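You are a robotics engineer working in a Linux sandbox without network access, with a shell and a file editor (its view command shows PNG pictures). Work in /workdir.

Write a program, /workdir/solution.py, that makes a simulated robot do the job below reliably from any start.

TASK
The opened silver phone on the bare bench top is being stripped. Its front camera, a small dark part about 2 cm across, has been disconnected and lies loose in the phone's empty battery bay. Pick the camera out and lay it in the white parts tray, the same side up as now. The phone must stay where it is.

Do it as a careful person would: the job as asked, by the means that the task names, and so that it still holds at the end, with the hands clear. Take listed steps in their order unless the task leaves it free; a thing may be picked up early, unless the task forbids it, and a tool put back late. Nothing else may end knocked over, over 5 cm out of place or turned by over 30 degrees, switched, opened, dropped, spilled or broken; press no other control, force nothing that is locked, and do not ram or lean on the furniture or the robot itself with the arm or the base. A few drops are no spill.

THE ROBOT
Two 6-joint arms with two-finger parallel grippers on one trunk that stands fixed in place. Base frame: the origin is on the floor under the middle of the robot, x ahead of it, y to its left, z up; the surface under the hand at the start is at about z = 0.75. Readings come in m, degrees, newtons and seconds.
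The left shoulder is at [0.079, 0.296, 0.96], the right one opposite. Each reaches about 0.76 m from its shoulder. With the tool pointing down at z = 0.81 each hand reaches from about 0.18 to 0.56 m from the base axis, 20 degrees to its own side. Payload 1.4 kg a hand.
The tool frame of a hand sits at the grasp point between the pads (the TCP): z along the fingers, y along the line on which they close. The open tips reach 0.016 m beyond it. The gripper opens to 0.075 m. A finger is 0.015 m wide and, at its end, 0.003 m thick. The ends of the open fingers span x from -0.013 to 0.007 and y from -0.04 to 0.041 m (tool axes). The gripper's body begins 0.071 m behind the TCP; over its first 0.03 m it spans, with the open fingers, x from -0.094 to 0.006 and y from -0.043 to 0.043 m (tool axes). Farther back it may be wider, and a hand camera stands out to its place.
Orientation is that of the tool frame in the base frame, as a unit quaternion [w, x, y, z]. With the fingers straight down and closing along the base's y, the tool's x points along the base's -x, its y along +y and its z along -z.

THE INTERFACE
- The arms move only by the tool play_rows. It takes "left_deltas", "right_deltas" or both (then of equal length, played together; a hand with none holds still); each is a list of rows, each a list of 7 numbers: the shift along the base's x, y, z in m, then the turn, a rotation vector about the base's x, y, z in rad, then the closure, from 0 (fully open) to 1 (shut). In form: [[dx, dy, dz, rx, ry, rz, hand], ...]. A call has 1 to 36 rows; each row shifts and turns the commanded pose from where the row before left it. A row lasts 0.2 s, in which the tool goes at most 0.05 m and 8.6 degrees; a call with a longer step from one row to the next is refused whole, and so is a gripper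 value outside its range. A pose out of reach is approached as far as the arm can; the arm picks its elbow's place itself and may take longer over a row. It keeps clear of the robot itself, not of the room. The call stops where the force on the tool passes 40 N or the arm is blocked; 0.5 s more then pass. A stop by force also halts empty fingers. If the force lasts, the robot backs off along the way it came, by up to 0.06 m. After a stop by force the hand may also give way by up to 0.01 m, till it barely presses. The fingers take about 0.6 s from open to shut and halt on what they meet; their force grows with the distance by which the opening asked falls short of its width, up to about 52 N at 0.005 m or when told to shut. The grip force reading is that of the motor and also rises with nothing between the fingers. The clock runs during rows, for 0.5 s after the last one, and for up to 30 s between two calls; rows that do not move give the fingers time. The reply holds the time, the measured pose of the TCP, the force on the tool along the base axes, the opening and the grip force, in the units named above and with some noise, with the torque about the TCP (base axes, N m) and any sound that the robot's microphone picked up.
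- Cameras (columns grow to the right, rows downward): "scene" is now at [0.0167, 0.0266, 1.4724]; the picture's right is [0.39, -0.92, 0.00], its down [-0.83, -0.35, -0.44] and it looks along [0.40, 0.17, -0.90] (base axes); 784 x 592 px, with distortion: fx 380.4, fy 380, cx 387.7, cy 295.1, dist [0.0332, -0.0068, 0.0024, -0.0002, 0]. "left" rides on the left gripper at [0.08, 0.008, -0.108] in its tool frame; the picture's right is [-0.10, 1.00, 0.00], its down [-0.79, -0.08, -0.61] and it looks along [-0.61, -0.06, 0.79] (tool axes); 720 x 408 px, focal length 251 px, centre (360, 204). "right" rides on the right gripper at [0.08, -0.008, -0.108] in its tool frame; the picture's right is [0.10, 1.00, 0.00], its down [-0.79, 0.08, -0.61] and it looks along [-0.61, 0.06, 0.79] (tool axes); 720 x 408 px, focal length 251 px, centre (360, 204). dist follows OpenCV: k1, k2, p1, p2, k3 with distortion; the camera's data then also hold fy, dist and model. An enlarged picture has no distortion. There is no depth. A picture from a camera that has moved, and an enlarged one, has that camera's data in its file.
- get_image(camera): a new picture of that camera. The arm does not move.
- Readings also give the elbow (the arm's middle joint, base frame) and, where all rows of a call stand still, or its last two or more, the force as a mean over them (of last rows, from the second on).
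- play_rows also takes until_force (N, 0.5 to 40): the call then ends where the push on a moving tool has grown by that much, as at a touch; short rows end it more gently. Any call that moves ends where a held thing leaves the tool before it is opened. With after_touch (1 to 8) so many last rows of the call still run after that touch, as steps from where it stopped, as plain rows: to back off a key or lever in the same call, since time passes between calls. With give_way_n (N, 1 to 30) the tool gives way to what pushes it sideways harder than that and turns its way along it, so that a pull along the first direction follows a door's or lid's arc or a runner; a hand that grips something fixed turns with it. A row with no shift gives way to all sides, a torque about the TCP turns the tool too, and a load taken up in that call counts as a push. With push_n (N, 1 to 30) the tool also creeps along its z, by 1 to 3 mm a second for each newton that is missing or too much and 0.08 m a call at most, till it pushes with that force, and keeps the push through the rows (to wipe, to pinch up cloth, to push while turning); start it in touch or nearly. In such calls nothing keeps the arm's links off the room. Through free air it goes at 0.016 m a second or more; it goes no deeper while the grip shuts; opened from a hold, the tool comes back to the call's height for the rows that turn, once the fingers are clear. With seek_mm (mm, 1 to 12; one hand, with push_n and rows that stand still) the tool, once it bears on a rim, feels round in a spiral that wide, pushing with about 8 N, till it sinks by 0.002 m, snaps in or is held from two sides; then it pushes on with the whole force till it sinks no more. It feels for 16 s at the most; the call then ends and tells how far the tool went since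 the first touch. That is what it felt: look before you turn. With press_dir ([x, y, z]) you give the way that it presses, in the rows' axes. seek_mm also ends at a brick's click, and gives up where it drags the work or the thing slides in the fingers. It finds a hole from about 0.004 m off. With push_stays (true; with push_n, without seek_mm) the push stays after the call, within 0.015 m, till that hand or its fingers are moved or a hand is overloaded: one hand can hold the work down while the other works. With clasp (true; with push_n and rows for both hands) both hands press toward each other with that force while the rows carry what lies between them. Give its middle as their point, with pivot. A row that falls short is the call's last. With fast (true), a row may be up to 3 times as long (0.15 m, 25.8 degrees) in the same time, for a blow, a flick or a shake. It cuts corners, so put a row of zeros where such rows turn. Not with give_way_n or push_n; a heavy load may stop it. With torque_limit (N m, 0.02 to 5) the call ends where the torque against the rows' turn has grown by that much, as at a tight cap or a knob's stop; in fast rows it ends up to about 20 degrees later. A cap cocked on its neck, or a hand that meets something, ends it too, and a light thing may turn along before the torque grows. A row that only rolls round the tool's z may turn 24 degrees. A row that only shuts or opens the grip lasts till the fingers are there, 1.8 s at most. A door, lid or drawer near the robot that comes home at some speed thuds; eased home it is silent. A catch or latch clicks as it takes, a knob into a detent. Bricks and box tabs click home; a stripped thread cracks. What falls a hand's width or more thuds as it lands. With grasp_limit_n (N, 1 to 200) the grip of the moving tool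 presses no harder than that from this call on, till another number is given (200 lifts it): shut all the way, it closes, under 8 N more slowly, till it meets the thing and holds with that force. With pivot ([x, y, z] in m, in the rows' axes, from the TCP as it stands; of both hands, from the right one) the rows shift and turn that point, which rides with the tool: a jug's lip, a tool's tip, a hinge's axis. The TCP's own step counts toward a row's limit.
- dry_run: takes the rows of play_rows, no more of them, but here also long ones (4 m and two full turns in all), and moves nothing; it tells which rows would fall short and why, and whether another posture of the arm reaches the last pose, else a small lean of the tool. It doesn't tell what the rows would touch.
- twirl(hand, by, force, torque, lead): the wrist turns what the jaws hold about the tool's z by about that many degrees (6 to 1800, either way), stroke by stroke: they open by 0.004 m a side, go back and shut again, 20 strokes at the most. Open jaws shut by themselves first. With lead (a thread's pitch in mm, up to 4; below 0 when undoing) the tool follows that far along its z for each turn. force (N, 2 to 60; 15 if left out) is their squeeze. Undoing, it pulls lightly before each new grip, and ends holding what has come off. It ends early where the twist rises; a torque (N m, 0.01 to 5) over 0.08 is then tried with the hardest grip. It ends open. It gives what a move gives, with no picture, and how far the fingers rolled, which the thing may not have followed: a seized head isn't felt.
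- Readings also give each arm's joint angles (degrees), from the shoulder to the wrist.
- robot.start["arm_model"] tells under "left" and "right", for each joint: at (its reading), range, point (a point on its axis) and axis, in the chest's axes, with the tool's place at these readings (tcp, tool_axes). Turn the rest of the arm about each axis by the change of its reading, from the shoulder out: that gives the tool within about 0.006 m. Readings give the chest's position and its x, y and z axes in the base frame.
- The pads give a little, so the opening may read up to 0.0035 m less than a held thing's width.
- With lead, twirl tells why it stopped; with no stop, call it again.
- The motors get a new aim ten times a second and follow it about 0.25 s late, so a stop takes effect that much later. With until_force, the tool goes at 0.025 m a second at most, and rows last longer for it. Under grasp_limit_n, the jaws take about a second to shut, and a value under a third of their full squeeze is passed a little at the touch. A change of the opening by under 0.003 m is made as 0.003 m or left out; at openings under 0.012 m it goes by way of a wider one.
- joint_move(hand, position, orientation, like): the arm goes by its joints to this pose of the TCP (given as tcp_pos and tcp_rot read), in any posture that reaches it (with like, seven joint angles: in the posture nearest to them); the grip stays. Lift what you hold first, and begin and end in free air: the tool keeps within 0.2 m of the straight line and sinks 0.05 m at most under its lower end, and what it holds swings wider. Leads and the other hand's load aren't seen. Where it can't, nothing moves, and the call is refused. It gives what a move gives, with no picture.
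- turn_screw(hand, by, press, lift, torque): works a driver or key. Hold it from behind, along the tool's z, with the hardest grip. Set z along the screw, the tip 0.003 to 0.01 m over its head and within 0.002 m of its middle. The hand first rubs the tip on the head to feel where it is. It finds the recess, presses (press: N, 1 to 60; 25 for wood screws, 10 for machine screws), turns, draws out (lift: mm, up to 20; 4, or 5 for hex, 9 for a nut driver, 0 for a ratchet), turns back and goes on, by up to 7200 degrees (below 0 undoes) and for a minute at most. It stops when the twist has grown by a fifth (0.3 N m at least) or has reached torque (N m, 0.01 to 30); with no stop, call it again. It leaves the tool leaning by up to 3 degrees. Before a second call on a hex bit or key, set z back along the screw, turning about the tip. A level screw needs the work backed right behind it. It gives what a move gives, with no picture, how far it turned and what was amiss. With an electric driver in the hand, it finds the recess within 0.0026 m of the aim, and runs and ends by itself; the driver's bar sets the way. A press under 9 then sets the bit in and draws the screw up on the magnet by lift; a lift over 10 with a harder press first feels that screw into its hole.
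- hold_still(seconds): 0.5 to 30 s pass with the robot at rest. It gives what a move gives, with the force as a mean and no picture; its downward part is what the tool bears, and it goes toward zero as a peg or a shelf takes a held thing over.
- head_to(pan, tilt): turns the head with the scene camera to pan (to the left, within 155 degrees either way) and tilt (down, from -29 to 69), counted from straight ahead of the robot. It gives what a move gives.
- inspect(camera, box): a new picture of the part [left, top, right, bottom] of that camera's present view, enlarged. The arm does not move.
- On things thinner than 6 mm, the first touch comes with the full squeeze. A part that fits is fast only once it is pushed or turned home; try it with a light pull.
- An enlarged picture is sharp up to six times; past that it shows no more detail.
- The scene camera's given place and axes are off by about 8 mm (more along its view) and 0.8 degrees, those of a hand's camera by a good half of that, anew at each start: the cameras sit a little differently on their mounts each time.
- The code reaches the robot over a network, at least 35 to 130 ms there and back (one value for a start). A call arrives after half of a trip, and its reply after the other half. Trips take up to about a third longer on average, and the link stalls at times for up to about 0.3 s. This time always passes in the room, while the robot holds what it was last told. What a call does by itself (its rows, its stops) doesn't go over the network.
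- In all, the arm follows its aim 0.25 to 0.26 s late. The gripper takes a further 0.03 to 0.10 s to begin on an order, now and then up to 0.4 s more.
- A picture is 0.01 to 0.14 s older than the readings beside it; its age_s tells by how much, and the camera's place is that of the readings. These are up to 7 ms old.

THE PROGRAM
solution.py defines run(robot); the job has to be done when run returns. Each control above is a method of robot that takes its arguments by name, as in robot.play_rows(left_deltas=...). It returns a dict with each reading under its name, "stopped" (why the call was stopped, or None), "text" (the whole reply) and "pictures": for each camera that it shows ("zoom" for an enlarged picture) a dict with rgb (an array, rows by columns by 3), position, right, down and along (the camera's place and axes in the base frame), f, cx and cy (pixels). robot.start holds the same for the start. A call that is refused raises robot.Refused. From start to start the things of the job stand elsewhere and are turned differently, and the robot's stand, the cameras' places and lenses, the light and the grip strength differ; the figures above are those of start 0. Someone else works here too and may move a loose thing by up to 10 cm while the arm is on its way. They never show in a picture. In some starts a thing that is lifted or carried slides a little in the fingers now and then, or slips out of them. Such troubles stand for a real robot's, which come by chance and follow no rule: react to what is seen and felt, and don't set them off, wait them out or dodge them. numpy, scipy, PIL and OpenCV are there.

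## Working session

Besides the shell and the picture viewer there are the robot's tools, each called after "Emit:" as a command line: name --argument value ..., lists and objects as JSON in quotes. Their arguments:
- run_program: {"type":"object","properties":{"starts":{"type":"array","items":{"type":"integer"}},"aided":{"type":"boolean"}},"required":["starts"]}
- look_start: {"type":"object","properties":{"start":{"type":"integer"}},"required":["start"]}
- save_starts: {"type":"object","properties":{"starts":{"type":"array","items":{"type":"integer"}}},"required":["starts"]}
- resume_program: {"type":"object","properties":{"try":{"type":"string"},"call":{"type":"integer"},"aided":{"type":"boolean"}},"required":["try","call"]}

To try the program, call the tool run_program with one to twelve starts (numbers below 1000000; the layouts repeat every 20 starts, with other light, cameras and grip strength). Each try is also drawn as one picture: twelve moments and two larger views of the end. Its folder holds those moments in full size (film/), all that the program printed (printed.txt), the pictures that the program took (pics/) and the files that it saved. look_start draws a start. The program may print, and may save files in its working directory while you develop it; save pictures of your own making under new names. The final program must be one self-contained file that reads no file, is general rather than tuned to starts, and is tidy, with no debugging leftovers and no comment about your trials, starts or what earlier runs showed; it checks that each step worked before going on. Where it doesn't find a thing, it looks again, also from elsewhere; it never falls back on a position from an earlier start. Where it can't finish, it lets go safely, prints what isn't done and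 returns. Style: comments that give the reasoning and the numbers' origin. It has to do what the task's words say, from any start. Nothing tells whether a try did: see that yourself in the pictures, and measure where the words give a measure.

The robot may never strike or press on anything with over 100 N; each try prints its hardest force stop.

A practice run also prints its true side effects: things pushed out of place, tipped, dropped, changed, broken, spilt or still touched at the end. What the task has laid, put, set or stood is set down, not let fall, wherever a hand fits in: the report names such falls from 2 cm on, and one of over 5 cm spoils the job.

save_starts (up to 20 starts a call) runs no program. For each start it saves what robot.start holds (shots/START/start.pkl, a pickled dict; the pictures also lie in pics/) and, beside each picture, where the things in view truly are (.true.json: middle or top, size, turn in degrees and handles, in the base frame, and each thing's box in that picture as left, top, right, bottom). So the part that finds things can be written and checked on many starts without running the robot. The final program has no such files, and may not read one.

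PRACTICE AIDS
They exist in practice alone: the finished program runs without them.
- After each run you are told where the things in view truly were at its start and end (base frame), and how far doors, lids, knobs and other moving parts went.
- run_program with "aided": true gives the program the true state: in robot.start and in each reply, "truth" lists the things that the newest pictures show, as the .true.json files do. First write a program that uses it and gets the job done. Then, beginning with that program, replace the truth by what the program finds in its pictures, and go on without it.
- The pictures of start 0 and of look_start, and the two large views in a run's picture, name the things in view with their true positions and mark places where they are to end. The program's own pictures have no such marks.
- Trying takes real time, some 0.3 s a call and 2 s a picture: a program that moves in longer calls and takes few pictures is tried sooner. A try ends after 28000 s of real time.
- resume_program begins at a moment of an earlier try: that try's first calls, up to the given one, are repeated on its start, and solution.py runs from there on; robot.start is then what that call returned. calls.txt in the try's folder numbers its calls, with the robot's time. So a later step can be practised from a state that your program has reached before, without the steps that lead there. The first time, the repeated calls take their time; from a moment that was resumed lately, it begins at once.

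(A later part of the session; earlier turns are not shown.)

```bash
cd /workdir; ls; ls runs | tail -20; cat src/c_job.py
```

```text
__pycache__
arm0.py
brief.sh
build.sh
felt.py
kin.py
leads.py
lib.py
mont.py
phonemoves.py
pic_of.py
pics
reg.py
runs
scale.py
shots
show.py
show.sh
solution.py
src
src_013
src_020
src_030
src_036
src_046
src_053
src_062
src_064
start0
summ.py
t1.py
t10.py
t11.py
t12.py
t13.py
t14.py
t15.py
t16.py
t17.py
t18.py
t19.py
t2.py
t20.py
t21.py
t22.py
t23.py
t24.py
t25.py
t26.py
t27.py
t28.py
t29.py
t3.py
t30.py
t31.py
t32.py
t33.py
t34.py
t4.py
t5.py
t6.py
t7.py
t8.py
t9.py
touchstat.py
tv.py
060_start27
060_start45
060_start48
061_start27
061_start45
061_start56
062_start45
063_start47
063_start50
063_start52
063_start58
064_start120
064_start121
064_start122
064_start123
064_start124
064_start125
064_start126
064_start127
064_start128


# ---------------------------------------------------------------- planning

Scene = namedtuple("Scene", "phone bay features tray clutter part")
Grasp = namedtuple("Grasp", "arm grip yaw tilt release")
Release = namedtuple("Release", "spot yaw tilt")


def part_margin(part, box):
    """How far the whole part lies inside a box; negative if some of it is outside."""
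    return min(margin_inside(part.xy + point, box) for point in part_points(FLEX, part.yaw, part.lens_up))


def ground(scene):
    """The height of what the part lies on, and the boxes whose sides are walls to the fingers."""
    xy = scene.part.xy
    if part_margin(scene.part, scene.bay) > -2 * MM:
        return BAY_FLOOR, [scene.bay]
    if margin_inside(xy, scene.phone) > 0:      # on the boards; a finger outside the phone would shove it
        return BOARD_TOP, [scene.phone]
    if margin_inside(xy, scene.tray) > 0:
        return TRAY_FLOOR, [scene.tray._replace(size=np.array(TRAY_SIZE) - 2 * TRAY_WALL)]
    return 0.0, [scene.phone, scene.tray]


def cube_grip(turn, handicap):
    """A grip for the part lens up, when its flex lies too flat to be pinched.  Off the heading of
    choice a finger stands on the connector or the wing, and off the square, corners can slip out."""
    width = np.ptp(rectangle(CUBE_SIZE) @ flat_turn(turn)[:, 1])
    middle = flat_turn(turn) @ (-CUBE_SETBACK, 0)
    return Grip(turn, middle, 7 * MM, width * MM, handicap + np.degrees(wrap(4 * turn) / 4) ** 2 / 10)


def edge_grip(turn, handicap):
    """A grip for the part lens down, on the raised flex's edges.  It is the surer, the more nearly the
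    points that the pads meet lie opposite each other; the tips stand 2.5 mm short of the nearer one."""
    along, across = (FLEX @ flat_turn(turn)).T
    met = [along[np.abs(across - edge) < 0.3].mean() for edge in (across.min(), across.max())]
    middle = flat_turn(turn) @ (min(met) - 2.5, (across.min() + across.max()) / 2)
    return Grip(turn, middle, EDGE_WIDTH, np.ptp(across) * MM, handicap + 5 * np.ptp(met))


def grips(lens_up):
    """The grip of choice, and others all round for where it does not fit."""
    grip, best_turn = (cube_grip, 0.0) if lens_up else (edge_grip, WING_AHEAD)
    return [grip(best_turn, 0)] + [grip(turn, 80) for turn in np.radians(np.arange(-180, 180, 15))]


def grip_place(part, grip):
    """Where the fingertips go for a grip, and their heading."""
    ahead = part_points(direction(grip.turn)[:2], part.yaw, part.lens_up)
    return part.xy + part_points(grip.middle, part.yaw, part.lens_up), heading(ahead)


def room_for_fingers(scene, grip):
    """The least distance from the half open fingers to a wall; negative if they would stand on it."""
    xy, yaw = grip_place(scene.part, grip)
    span = grip.width + 2 * (FINGER_GAP + TIP_THICKNESS)
    corners = xy + rectangle((FINGER_WIDTH, span), (FINGER_WIDTH / 2, 0)) @ flat_turn(yaw).T
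    return min((np.sign(margin_inside(scene.part.xy, box)) * margin_inside(corner, box)
                for box in ground(scene)[1] for corner in corners), default=np.inf)


def tray_release(arm, tray, tilts):
    """Where and with which of these tilts an arm lets go in the tray; None if it is out of reach.

    Tilt gives reach, and so does stopping short of the middle; 2 mm of that count as a degree.
    """
    yaw = arm.outward(tray.xy)
    for _, short, tilt in sorted((tilt + short / 2, short, tilt) for short in (0, 10, 20) for tilt in tilts):
        spot = np.append(tray.xy, BENCH_Z + TRAY_FLOOR) - short * MM * direction(yaw)
        if margin_inside(spot[:2], tray) > TRAY_MARGIN and arm.can_work(spot + arm.offset, attitude(yaw, tilt)):
            return Release(spot + arm.offset, yaw, tilt)
    return None


def bench_release(arm, other, phone, tray, tilts):
    """A bare spot between phone and tray from which the other hand can take the part on, or None."""
    for tilt in tilts:
        for xy in np.linspace(tray.xy, phone.xy, 20):
            spot, yaw = np.append(xy, BENCH_Z), (arm.outward(xy) + other.outward(xy)) / 2
            if (max(margin_inside(xy, phone), margin_inside(xy, tray)) < -TRAY_MARGIN
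                    and arm.can_work(spot + arm.offset, attitude(yaw, tilt))
                    and other.can_work(spot, attitude(yaw, GRIP_TILTS[-3]))):
                return Release(spot + arm.offset, yaw, tilt)
    return None


def turning_place(arm, scene):
    """The spot and heading with most room for turning the part over, or None.

    The spots lie close around the phone, where there is bench.  The hand can lean back only when it
    heads 30 degrees or more off its arm; heading to the left leaves the part handy for the cube grip.
    """
    options = []
    along, radius = TURNING_ROOM.T
    for local in product(np.linspace(-0.1, 0.1, 9), np.linspace(-0.16, 0.16, 17)):
        xy = scene.phone.xy + flat_turn(scene.phone.yaw) @ local
        for yaw in arm.outward(xy) + np.radians(np.arange(30, 101, 10)):
            room = scene.clutter.query(xy + np.outer(along, direction(yaw)[:2]))[0] - radius
            options.append((room.min(), Release(np.append(xy, BENCH_Z) + arm.offset, yaw, GRIP_TILTS[0])))
    for room, place in sorted(options, key=lambda option: -option[0]):
        lane = [place.spot + ahead * direction(place.yaw) for ahead in (-RUN_UP, RUN_UP / 2)]
        if (room > 0 and all(arm.can_work(spot, attitude(place.yaw, BACK_TILT)) for spot in lane)
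                and arm.can_work(place.spot, attitude(arm.outward(place.spot), STEEP_TILT))):
            return place
    return None


def clear_views(arm, scene, rotation):
    """Places for the fingertips, best first, at which their camera sees them against bare bench."""
    sight = rotation @ TIP_SIGHT
    beyond = SHADOWLESS_HEIGHT / -sight[2]      # the bench's distance past the tips, per theirs from the camera
    spread = (1 + beyond) * FULL_OPENING / 2 * rotation[:2, 1]

    def merit(xy):
        """The line of sight errs by up to 3 cm; where there is room for that, nearer is better."""
        behind = np.array([xy + spread, xy - spread])
        room = min(*scene.clutter.query(behind)[0], *np.linalg.norm(behind - scene.part.xy, axis=1))
        return min(room, 0.05) - 0.1 * np.linalg.norm(xy - scene.phone.xy)

    for xy in sorted(scene.phone.xy + list(product(np.linspace(-0.12, 0.12, 9), repeat=2)), key=merit, reverse=True):
        place = np.append(xy, BENCH_Z) - beyond * sight
        if arm.linkage.reaches(place - rotation @ STATED_TIP, rotation):
            yield place


def plan_grasp(arm, grip, spot, yaw, release):
    """A cost and the most upright grasp that reaches the spot and suits the release, if there is one.

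    An upright grip is the surest.  More tilt at the release tips the part up by the difference; it
    sinks back flat when it is set down.  A hand with no release of its own is the last choice.
    """
    for tilt in GRIP_TILTS:
        tipping = max(release.tilt - tilt, 0) if release else 0
        if tipping <= TIPPING and arm.can_work(spot, arm.skew.T @ attitude(yaw, tilt)):
            return tilt ** 2 / 8 + (tipping if release else 200), Grasp(arm, grip, yaw, tilt, release)
    return np.inf, None


def choose_grasp(arms, scene, missed):
    """The hand and grip that cost least.  missed holds the headings of grips that have just failed."""
    lens_up = scene.part.lens_up
    releases = [tray_release(arm, scene.tray, RELEASE_TILTS) if lens_up else turning_place(arm, scene)
                for arm in arms]
    least_cost, best = np.inf, None
    for grip in grips(lens_up):
        xy, yaw = grip_place(scene.part, grip)
        # Walls are known to about 2 mm.  Coming 2 mm too near one outweighs the grip of choice, and
        # so do two misses at about this heading.
        handicap = (grip.handicap + 45 * max(2 - room_for_fingers(scene, grip) / MM, 0)
                    + 60 * sum(abs(wrap(yaw - miss)) < np.radians(20) for miss in missed))
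        for arm, release in zip(arms, releases):
            if handicap < least_cost:
                spot = np.append(xy, BENCH_Z + ground(scene)[0]) + arm.offset
                cost, grasp = plan_grasp(arm, grip, spot, yaw, release)
                if cost + handicap < least_cost:
                    least_cost, best = cost + handicap, grasp
    if best is None:
        raise Setback("neither hand reaches the part")
    return best


def release_tilts(grasp):
    return [tilt for tilt in RELEASE_TILTS if 0 <= tilt - grasp.tilt <= TIPPING]


# ---------------------------------------------------------------- the job

class Job:
    def __init__(self, robot):
        self.robot = robot
        self.arms = [Arm(robot, "left"), Arm(robot, "right")]
        self.last_place = []        # where the part was last seen or left the fingers, once it has been
        self.origin = None          # the way to put it back where it was last picked up
        self.missed = []            # headings of the grips that failed since it was last lifted

    def other(self, arm):
        return self.arms[arm is self.arms[0]]

    def head_view(self):
        return View(self.robot.get_image(camera="scene")["pictures"]["scene"])

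    def head_zoom(self, view, xy):
        return enlarge(self.robot, "scene", view.size, view.project(np.append(xy, BENCH_Z)), 6)

    def leave_part(self, arm):
        arm.let_go()
        self.last_place = [(arm.tip - arm.offset)[:2]]

    def clear_hands(self):
        """Put back what is still held, then go straight up and beside the trunk, out of the head's view."""
        for arm, side in zip(self.arms, (1, -1)):
            if arm.holding and self.origin and arm.tip[2] > self.origin.spot[2] + 0.01:
                origin, self.origin = self.origin, None     # if that fails too, the hand just opens
                arm.rise(origin.spot[2] + CARRY_HEIGHT - arm.tip[2])
                self.set_down(arm, origin)
            if arm.closure == 1.0:
                self.leave_part(arm)
            if arm.tip[2] < BENCH_Z + 0.025:
                arm.rise(CARRY_HEIGHT)
            park = PARK * (1, side, 1)
            if np.linalg.norm(arm.tip - park) > 0.03:
                arm.move(park, attitude(0, 0))

    def survey(self):
        """Phone, tray and part by the head camera, or None.

        An enlarged picture covers 0.12 m around its middle.  The likely places are tried from each
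        angle of the head before the bench around the phone is.
        """
        for far, (pan, tilt) in product((False, True), HEAD_ANGLES):
            self.robot.head_to(pan=pan, tilt=tilt)
            view = self.head_view()
            phone, tray = find_phone(view, *WORK_AREA), find_tray(view, *WORK_AREA)
            if phone is None or tray is None:
                continue
            close_up = self.head_zoom(view, phone.xy)
            phone = find_phone(close_up, phone.xy, 0.11) or phone
            for xy in circle(0.15, phone.xy)[::4] if far else (*self.last_place, phone.xy, tray.xy):
                part = find_part(close_up if xy is phone.xy else self.head_zoom(view, xy), xy, 0.12)
                if part is not None:
                    self.last_place = [part.xy]
                    return Scene(phone, find_bay(close_up, phone), phone_features(close_up, phone.xy, 0.08),
                                 tray, find_clutter(view), part)
        return None

    def measure_fingertips(self, grasp, scene):
        """Find the wide open fingers in the hand camera's picture."""
        arm, outward = grasp.arm, grasp.arm.outward(scene.part.xy)
        # High up, the arm reaches only with the hand within 45 degrees of its own heading.
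        rotation = attitude(outward + np.clip(wrap(grasp.yaw - outward), -np.pi / 4, np.pi / 4), GRIP_TILTS[0])
        arm.open_to(FULL_OPENING)
        for place in islice(clear_views(arm, scene, rotation), 4):
            arm.move(place, rotation)
            tip = find_fingertips(arm.look(2.5), arm.tcp, arm.rotation, arm.opening)
            if tip is not None:
                # The tips truly are about where stated, so the bench seems shifted as much as they do.
                arm.tip_in_tool, arm.offset = tip, rotation @ (tip - STATED_TIP)
                return
        raise Setback("the fingertips do not show clearly")

    def sight_part(self, grasp, scene, spot, floor_z=None, first_look=False):
        """The part by the hand camera: the grip's place in the arm's readings, and its heading.

        It is looked for only as far around the expected spot as that can err, so that none of the
        phone's fittings is mistaken for it.  Until the floor has been felt, its height and the hand's
        skew come from the phone's picture.
        """
        arm, part = grasp.arm, scene.part
        view, radius = arm.look(2 if first_look else 3), 0.04 if first_look else 0.012
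        xy = spot[:2] + part.xy - grip_place(part, grasp.grip)[0]
        if floor_z is None:
            located = locate_camera(view, scene.phone, scene.features)
            if located:
                skew, position = located
                offset = view.turned(skew, arm.tip).position - position
                if np.linalg.norm(offset) > 0.04:       # more than head camera and arm err together
                    raise Setback("the phone is not where it was")
                arm.skew, arm.offset = skew, offset
                if first_look:
                    xy, radius = part.xy + offset[:2], 0.02
            floor_z = BENCH_Z + ground(scene)[0] + arm.offset[2]
        view = view.turned(arm.skew, arm.tip)
        fit = fit_part(view, part.lens_up, np.append(xy, floor_z), radius, part.yaw, 30)
        if fit.score < 0.85 * LEAST_SCORE[part.lens_up]:    # fingers and walls may hide some of it
            raise Setback("the part is not where it was")
        xy, yaw = grip_place(part._replace(xy=fit.xy, yaw=fit.yaw), grasp.grip)
        return np.append(xy, floor_z), yaw

    def approach(self, grasp, scene):
        """Bring the half open fingers over the part, looking twice on the way."""
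        arm = grasp.arm
        if arm.tip_in_tool is STATED_TIP:
            self.measure_fingertips(grasp, scene)
        arm.open_to(grasp.grip.width + 2 * FINGER_GAP)
        xy, yaw = grip_place(scene.part, grasp.grip)
        spot = np.append(xy, BENCH_Z + ground(scene)[0]) + arm.offset
        for height in (HOVER_HEIGHT, LOW_HEIGHT):
            _, grasp = plan_grasp(arm, grasp.grip, spot, yaw, grasp.release)
            if grasp is None:
                raise Setback("the part is out of reach")
            arm.move(spot + height * UP, arm.skew.T @ attitude(yaw, grasp.tilt))
            spot, yaw = self.sight_part(grasp, scene, spot, first_look=height == HOVER_HEIGHT)
        return grasp, spot

    def straddle(self, grasp, scene, spot):
        """Set the fingertips on the floor on both sides of the part, and look whether they are."""
        arm, allowance = grasp.arm, TOUCH_SLIDE * direction(grasp.yaw)
        for _ in range(5):
            arm.lower(spot - allowance, 0.01)
            spot, _ = self.sight_part(grasp, scene, spot)
            arm.touch_down(spot - allowance)
            spot, _ = self.sight_part(grasp, scene, spot, floor_z=arm.tip[2])
            error = arm.tip - spot
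            if np.all(np.abs(error[:2] @ flat_turn(grasp.yaw)) < GRIP_PLAY):
                return
            allowance += error / 2      # about half of an error comes again, the rest is chance
            arm.rise(0.01)
        raise Setback("the fingers did not come down beside the part")

    def pick(self, scene):
        """Grip the part and lift it; gives the grasp as made."""
        grasp = choose_grasp(self.arms, scene, self.missed)
        arm = grasp.arm
        self.missed.append(grasp.yaw)
        grasp, spot = self.approach(grasp, scene)
        self.straddle(grasp, scene, spot)
        arm.offset[2] = arm.tip[2] - BENCH_Z - ground(scene)[0]
        self.origin = Release(arm.tip, grasp.yaw, grasp.tilt)
        arm.grip_and_lift(grasp.grip)
        self.missed.clear()
        return grasp

    def carry(self, grasp, scene):
        """Take the part over the tray, and follow the tray if it is moved meanwhile."""
        arm, tray, tilts = grasp.arm, scene.tray, release_tilts(grasp)
        for _ in range(3):
            release = tray_release(arm, tray, tilts) or bench_release(arm, self.other(arm), scene.phone, tray, tilts)
            if release is None:
                break
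            # The second place, back where the part came from, leaves the head a free view.
            for place in (release, self.origin):
                arm.hover(place)
                seen = find_tray(self.head_view(), tray.xy, 0.2, arm.outline(), least_score=0.5)
                if seen is not None:
                    break
            else:
                break
            if np.linalg.norm(seen.xy - tray.xy) < 0.01:
                return release
            tray = seen
        raise Setback("the tray cannot be seen or reached")

    def set_down(self, arm, release):
        arm.hover(release)
        arm.move(release.spot + LOW_HEIGHT * UP, arm.aim[1], step=SLOW)
        arm.touch_down(release.spot)
        self.leave_part(arm)

    def turn_over(self, grasp):
        """Turn a part that is held lens down, wing ahead, onto its back.

        The hand can pitch by 70 degrees before its camera or its body comes near the bench.  So it
        grips the part anew from behind and leans back, which points the wing nearly straight down.
        Dragged along the bench in a loose grip, the wing then swings on past the vertical, and the
        part sinks onto its back when it is let go.
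        """
        arm, place = grasp.arm, grasp.release
        self.set_down(arm, Release(place.spot, arm.outward(place.spot), STEEP_TILT))
        start = arm.tip - RUN_UP * direction(place.yaw) + HOVER_HEIGHT * UP
        arm.grip_and_lift(grasp.grip)
        arm.move(start, attitude(place.yaw, BACK_TILT))
        arm.shut(LOOSE_GRIP)
        arm.drag_down(direction(place.yaw))
        self.leave_part(arm)

    def advance(self, scene):
        """Pick the part up and bring it one step nearer to lying lens up in the tray."""
        grasp = self.pick(scene)
        arm = grasp.arm
        if scene.part.lens_up:
            self.set_down(arm, self.carry(grasp, scene))
        elif grasp.release is None:         # this hand has no room to turn it over
            relay = bench_release(arm, self.other(arm), scene.phone, scene.tray, release_tilts(grasp))
            self.set_down(arm, relay or self.origin)
        elif np.isclose(grasp.grip.turn, WING_AHEAD):
            self.turn_over(grasp)
        else:
            # Lay it so that this grip and the next, wing ahead, each take half of the turn between
            # them.  By way of the arm's own heading, the wrist turns the right way round.
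            place = Release(grasp.release.spot, arm.outward(grasp.release.spot), grasp.tilt)
            arm.hover(place)
            self.set_down(arm, place._replace(yaw=place.yaw - wrap(grasp.grip.turn - WING_AHEAD) / 2))


def run(robot):
    job = Job(robot)
    for rounds_left in reversed(range(ROUNDS)):
        try:
            job.clear_hands()
            scene = job.survey()
            if scene is None:
                print("The phone, the tray or the part is nowhere in sight.")
                break
            if scene.part.lens_up and part_margin(scene.part, scene.tray) > 0:
                print("The front camera lies in the parts tray, lens up.")
                return
            if rounds_left > 1:     # the last rounds only let go, draw back and check
                job.advance(scene)
        except (Setback, robot.Refused) as setback:
            print(f"Looking again: {setback}")
    print("Not done: the front camera was not seen lying lens up in the parts tray.")
```

```bash
cd /workdir; cat src/b_arm.py; cat src/dev.py; cat build.sh
```

```text
# ---------------------------------------------------------------- arms

class Setback(Exception):
    """A step did not work.  The job draws back, looks again and begins a new round."""


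def attitude(yaw, tilt):
    """Fingers down and closing across the heading yaw; the tilt, in degrees, points them ahead."""
    return turn(yaw * UP) @ turn([0, -np.radians(tilt), 0]) @ np.diag([-1.0, 1.0, -1.0])


def heading(vector):
    return np.arctan2(vector[1], vector[0])


def direction(yaw):
    return np.array([np.cos(yaw), np.sin(yaw), 0.0])


def wrap(angle):
    return heading(direction(angle))


def fell_short(text):
    """Whether a reply tells of a pose out of reach, unless it was missed by only a few degrees."""
    short = re.search(r"short by (\S+) m and (\S+) degrees", text)
    return "out of reach" in text and not (short and float(short[1]) < 1 * MM and float(short[2]) < 5)


class Linkage:
    """An arm's joints as the robot states them, to plan reach and to know where the links are."""

    def __init__(self, start, hand):
        model = start["arm_model"][hand]
        chest, origin = np.array(start["chest axes"]), np.array(start["chest position"])
        self.real_joints = np.any(model["axis"], axis=1)
        self.joints = np.radians(model["at"])[self.real_joints]
        self.limits = np.radians(model["range"])[self.real_joints]
        self.points = np.array(model["point"])[self.real_joints] @ chest + origin
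        self.axes = np.array(model["axis"])[self.real_joints] @ chest
        self.tcp = np.array(model["tcp"]) @ chest + origin
        self.rotation = Rotation.from_matrix((model["tool_axes"] @ chest).T).as_matrix()

    def pose(self, joints):
        """The TCP, the tool's rotation, and a point and the direction of each joint's axis."""
        rotation, shift, points, axes = np.eye(3), np.zeros(3), [], []
        steps = turn(self.axes * (joints - self.joints)[:, None])
        for point, axis, step in zip(self.points, self.axes, steps):
            points.append(rotation @ point + shift)
            axes.append(rotation @ axis)
            shift, rotation = shift + rotation @ (point - step @ point), rotation @ step
        return rotation @ self.tcp + shift, rotation @ self.rotation, np.array(points), np.array(axes)

    def reaches(self, tcp, rotation):
        """Whether a pose can be taken, 7 degrees clear of the joints' ends (by Newton's method)."""
        limits = self.limits + np.radians([7, -7])
        limits[2, 0] = np.radians(25)       # a straighter elbow is too coarse for fine work
        joints = self.joints
        for _ in range(40):
            at, turned, points, axes = self.pose(joints)
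            error = np.append(tcp - at, turn_between(turned, rotation))
            if np.abs(error).max() < 1e-4:
                return True
            jacobian = np.hstack([np.cross(axes, at - points), axes])
            step = np.linalg.solve(jacobian @ jacobian.T + 1e-6 * np.eye(6), jacobian @ error)
            joints = np.clip(joints + step * min(1, 0.4 / np.abs(step).max()), *limits.T)
        return False


class Arm:
    """One arm, steered by the point between its fingertips, in the frame of its own readings."""

    def __init__(self, robot, hand):
        self.robot, self.hand = robot, hand
        self.linkage = Linkage(robot.start, hand)
        self.tip_in_tool = STATED_TIP
        self.skew = np.eye(3)           # true attitude = skew @ read attitude
        self.offset = np.zeros(3)       # a place in the readings, less that place by the head camera
        self.closure = 0.0
        self.friction = FRICTION        # a running mean, as it changes with the posture
        self.read(robot.start)
        self.aim = self.tcp, self.rotation

    def read(self, reply):
        w, x, y, z = reply[f"{self.hand}_tcp_rot"]
        self.rotation = Rotation.from_quat([x, y, z, w]).as_matrix()
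        self.tcp = np.array(reply[f"{self.hand}_tcp_pos"])
        self.joints = np.radians(reply[f"{self.hand}_joint angles"])[self.linkage.real_joints]
        self.opening = reply[f"{self.hand}_opening"]
        force = reply[f"{self.hand}_wrist_force"]
        self.drag, self.push = np.hypot(*force[:2]), force[2]

    @property
    def tip(self):
        return self.tcp + self.rotation @ self.tip_in_tool

    @property
    def aimed_tip(self):
        return self.aim[0] + self.aim[1] @ self.tip_in_tool

    @property
    def holding(self):
        return self.closure == 1.0 and self.opening > 2 * MM

    def outward(self, place):
        """The heading from the shoulder to a place; the wrist is then in the middle of its range."""
        return heading(place[:2] - self.linkage.points[0, :2])

    def can_work(self, spot, rotation):
        """Whether the fingertips reach a spot and the air above it, with 12 mm to spare."""
        tcp = spot + 0.012 * direction(self.outward(spot)) - rotation @ self.tip_in_tool
        return all(self.linkage.reaches(tcp + rise * UP, rotation) for rise in (HOVER_HEIGHT, -TRAIL))

    def outline(self):
        """Points along the arm, from the shoulder to the gripper's body."""
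        corners = np.vstack([self.linkage.pose(self.joints)[2], self.tcp - 0.08 * self.rotation[:, 2]])
        return np.linspace(corners[:-1], corners[1:], 8).reshape(-1, 3)

    def play(self, rows, **options):
        for first in range(0, len(rows), 36):
            reply = self.robot.play_rows(**{f"{self.hand}_deltas": rows[first:first + 36]}, **options)
            self.read(reply)
            if reply["stopped"] or fell_short(reply["text"]):
                self.aim = self.tcp, self.rotation
                raise Setback(f"the {self.hand} arm: {reply['stopped'] or 'out of reach'}")

    def move(self, tip, rotation, step=0.02):
        """Aim the fingertips at a place, along a straight line.  They trail by up to 1 cm."""
        tcp = tip - rotation @ self.tip_in_tool
        shift, swing = tcp - self.aim[0], turn_between(self.aim[1], rotation)
        count = int(max(np.linalg.norm(shift) / step, np.linalg.norm(swing) / (3.5 * step))) + 1
        self.aim = tcp, rotation
        self.play([[*(np.append(shift, swing) / count).tolist(), self.closure]] * count)

    def hover(self, place):
        self.move(place.spot + CARRY_HEIGHT * UP, attitude(place.yaw, place.tilt))

    def creep(self, xy, rise):
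        """One small step up or down that also takes out half of the sideways error from xy."""
        lead = (self.aimed_tip - self.tip)[:2] + 0.5 * (xy - self.tip[:2])
        lead /= max(np.linalg.norm(lead) / MOST_LEAD, 1)
        self.move(np.append(self.tip[:2] + lead, self.aimed_tip[2] + rise), self.aim[1])

    def ease_off(self):
        """Take back the aim's lead, so that the tips neither press nor drag."""
        self.move(np.append(self.tip[:2], max(self.tip[2], self.aimed_tip[2])), self.aim[1], step=SLOW)

    def rise(self, height):
        """Straight up, creeping while the tips are between the phone's or the tray's walls."""
        start = self.tip
        self.ease_off()
        while self.tip[2] < start[2] + min(height, 0.01):
            self.creep(start[:2], 2 * CREEP if self.tip[2] < start[2] + 1 * MM else CREEP)
        if height > 0.01:
            self.move(self.aimed_tip + (start[2] + height - self.tip[2]) * UP, self.aim[1], step=SLOW)

    def lower(self, spot, height):
        """Sink toward a spot till the tips are this high over it (False) or touch something (True).

        The joints' friction alone reads as up to 3 N and can hold the tips for four steps, so a touch
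        needs both signs: the tips stay put (three steps are enough at the expected height), and the
        force is 2 N over that of free sinking.  Of that, 1 N is kept afterwards: with less the tips
        can float up, and with more they slide when the fingers move.
        """
        lowest, stalled = self.tip[2], 0
        while self.tip[2] > spot[2] + height:
            self.creep(spot[:2], -CREEP)
            stalled += 1
            if self.tip[2] < lowest - (0.8 + 0.2 * stalled) * MM:       # pressed, they yield 0.2 mm a step
                lowest, stalled = self.tip[2], 0
                self.friction = max(0.7 * self.friction + 0.3 * self.push, FRICTION)
            stuck = stalled >= (3 if self.tip[2] < spot[2] + 1 * MM else 5)
            if stuck and self.push > self.friction + 2 or self.push > FIRM_PUSH:
                self.move(self.aimed_tip + (self.push - self.friction - 1) / STIFFNESS * UP, self.aim[1])
                return True
        return False

    def touch_down(self, spot):
        if not self.lower(spot, -0.025):
            raise Setback("the fingertips found no surface")

    def drag_down(self, ahead):
        """Sink on a slant, so that what touches the bench first is left behind, till the push is firm."""
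        for _ in range(45):
            self.move(self.aimed_tip + CREEP * (1.5 * ahead - UP), self.aim[1])
            if self.push > PIVOT_PUSH or self.drag > MOST_DRAG:
                return self.ease_off()
        raise Setback("the fingertips found no surface")

    def open_to(self, opening):
        self.closure = 1 - opening / FULL_OPENING
        self.play([[0] * 6 + [self.closure]] * 2)

    def let_go(self):
        self.open_to(self.opening + 2 * FINGER_GAP)

    def shut(self, force=GRIP_FORCE):
        self.closure = 1.0
        self.play([[0] * 6 + [self.closure]] * 2, grasp_limit_n=force)

    def grip_and_lift(self, grip):
        """The opening tells whether the part is held; a leaning one may be caught by its flex."""
        before = self.opening
        self.shut()
        if not (grip.least_width < self.opening < grip.width + 2.5 * MM or abs(self.opening - FLEX_WIDTH) < 1 * MM):
            # A finger that stood on the phone takes it back as far as it dragged it.
            self.open_to(max(before, self.opening + 2 * FINGER_GAP))
            raise Setback("the fingers did not close on the part")
        self.rise(CARRY_HEIGHT)
        if not self.holding:
            raise Setback("the part slipped out of the fingers")

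    def look(self, zoom):
        """The hand camera's picture around the fingertips."""
        return enlarge(self.robot, self.hand, HAND_PICTURE, TIP_PIXEL, zoom)


# ======== DEV LOGGING (not part of the final program)
import builtins as _bi, traceback as _tb, functools as _ft, time as _time, pickle as _pk
_LOG = open("dev.txt", "w") if __name__ != "offline" else None
def _fmt(v):
    if isinstance(v, Found): return "Found(%s %.0f %.2f)" % (_fmt(v.xy), np.degrees(v.yaw), v.score)
    if isinstance(v, Box): return "Box(%s %.0f)" % (_fmt(v.xy), np.degrees(v.yaw))
    if isinstance(v, Grasp): return "Grasp(%s %.0f %.0f g%.0f)" % (v.arm.hand, np.degrees(v.yaw), v.tilt, np.degrees(v.grip.turn))
    if isinstance(v, Part): return "Part(%s %.0f %s)" % (_fmt(v.xy), np.degrees(v.yaw), 0 if v.lens_up else 2)
    if isinstance(v, Release): return "Release(%s %.0f %.0f)" % (_fmt(v.spot), np.degrees(v.yaw), v.tilt)
    if isinstance(v, np.ndarray) and v.size <= 3: return str(np.round(v * 1e3, 1).tolist())
    if isinstance(v, np.ndarray) and v.shape == (3, 3): return "R" + str(np.round(np.degrees(turn_between(np.eye(3), v)), 1).tolist())
    if isinstance(v, tuple): return "(" + ", ".join(_fmt(x) for x in v) + ")"
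    if isinstance(v, float): return "%.4f" % v
    if isinstance(v, np.ndarray): return "arr%s" % (v.shape,)
    return str(v)[:60]
def _say(*a):
    _bi.print(*a, file=_LOG, flush=True)
def _wrap(owner, name, after):
    f = owner[name] if isinstance(owner, dict) else getattr(owner, name)
    @_ft.wraps(f)
    def g(*a, **k):
        try:
            r = f(*a, **k)
        except Exception as e:
            _say("!!", name, repr(e)); raise
        after(name, a, k, r)
        return r
    if isinstance(owner, dict): owner[name] = g
    else: setattr(owner, name, g)
for _n in ("find_phone", "find_part", "find_tray", "find_fingertips", "locate_camera", "choose_grasp", "bench_release", "find_bay", "turning_place"):
    _wrap(globals(), _n, lambda n, a, k, r: _say("  ", n, _fmt(r)))
_wrap(globals(), "choose_grasp", lambda n, a, k, r: _say("   choose_grasp room %.1f floor %.0f" % (room_for_fingers(a[1], r.grip) * 1e3, ground(a[1])[0] * 1e3), "cube" if a[1].part.lens_up else "edge"))
_wrap(globals(), "fit_part", lambda n, a, k, r: _say("  ", n, 0 if a[1] else 2, _fmt(r)))
def _moved(n, a, k, r):
    arm = a[0]
    _say("   move", arm.hand[0], "tip", _fmt(arm.tip), "lead", _fmt(arm.tip - a[1]), "open %.1f" % (arm.opening * 1e3), "Fz", arm._r[arm.hand + "_wrist_force"][2], "Fxy %.1f" % arm.drag, "t", arm._r["time"])
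_wrap(Arm, "move", _moved)
_wrap(Arm, "read", lambda n, a, k, r: setattr(a[0], "_r", a[1]))
for _n in ("shut", "open_to", "touch_down", "rise"):
    _wrap(Arm, _n, lambda n, a, k, r: _say(n, "tip", _fmt(a[0].tip), "open %.1f" % (a[0].opening * 1e3), "grip", a[0]._r[a[0].hand + "_grip_force"]))
_wrap(Job, "sight_part", lambda n, a, k, r: _say(n, "tip-spot", _fmt((a[1].arm.tip - r[0]) @ turn(a[1].yaw * UP)), "yaw %.0f" % np.degrees(r[1]), "offset", _fmt(a[1].arm.offset)))
for _n in [n for n in dir(Job) if not n.startswith("_") and n not in ("sight_part", "head_view", "head_zoom", "survey", "other")]:
    _wrap(Job, _n, lambda n, a, k, r: _say("==", n, _fmt(r)))
class _Spy:
    def __init__(self, robot): self._robot, self.start, self.Refused, self.n = robot, robot.start, robot.Refused, 0
    def __getattr__(self, name):
        def call(**k):
            r = getattr(self._robot, name)(**k); self.n += 1
            if r.get("stopped"): _say("STOPPED", r["stopped"])
            if name in ("inspect", "get_image"):
                _say("  #%d" % self.n, name, k.get("camera"), " ".join("%s %s %.0f t%s" % (t["name"][-6:], _fmt(np.array(t["centre"])), t["yaw"], t.get("tilt")) for t in r.get("truth", []) if t["name"] in ("front camera", "parts tray") or (t["name"] == "opened phone" and t["centre"][2] < 0.77)))
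            return r
        return call
_run = run
def _resumed(robot):
    if "left_tcp_pos" not in robot.start or "right_tcp_pos" not in robot.start:
        robot.start.update({k: v for k, v in robot.hold_still(seconds=0.5).items() if k not in robot.start})
def run(robot):
    _resumed(robot)
    t = _time.process_time()
    try: _run(_Spy(robot))
    except Exception as e: _say(_tb.format_exc()); _bi.print('CRASH', repr(e)[:150])
    finally: _say("cpu %.0f" % (_time.process_time() - t))
#!/bin/bash
cd /workdir
if [ "$1" = final ]; then cat src/a_vision.py src/b_arm.py src/c_job.py > solution.py; else cat src/a_vision.py src/b_arm.py src/c_job.py src/dev.py $1 > solution.py; fi
python3 -m py_compile solution.py
```

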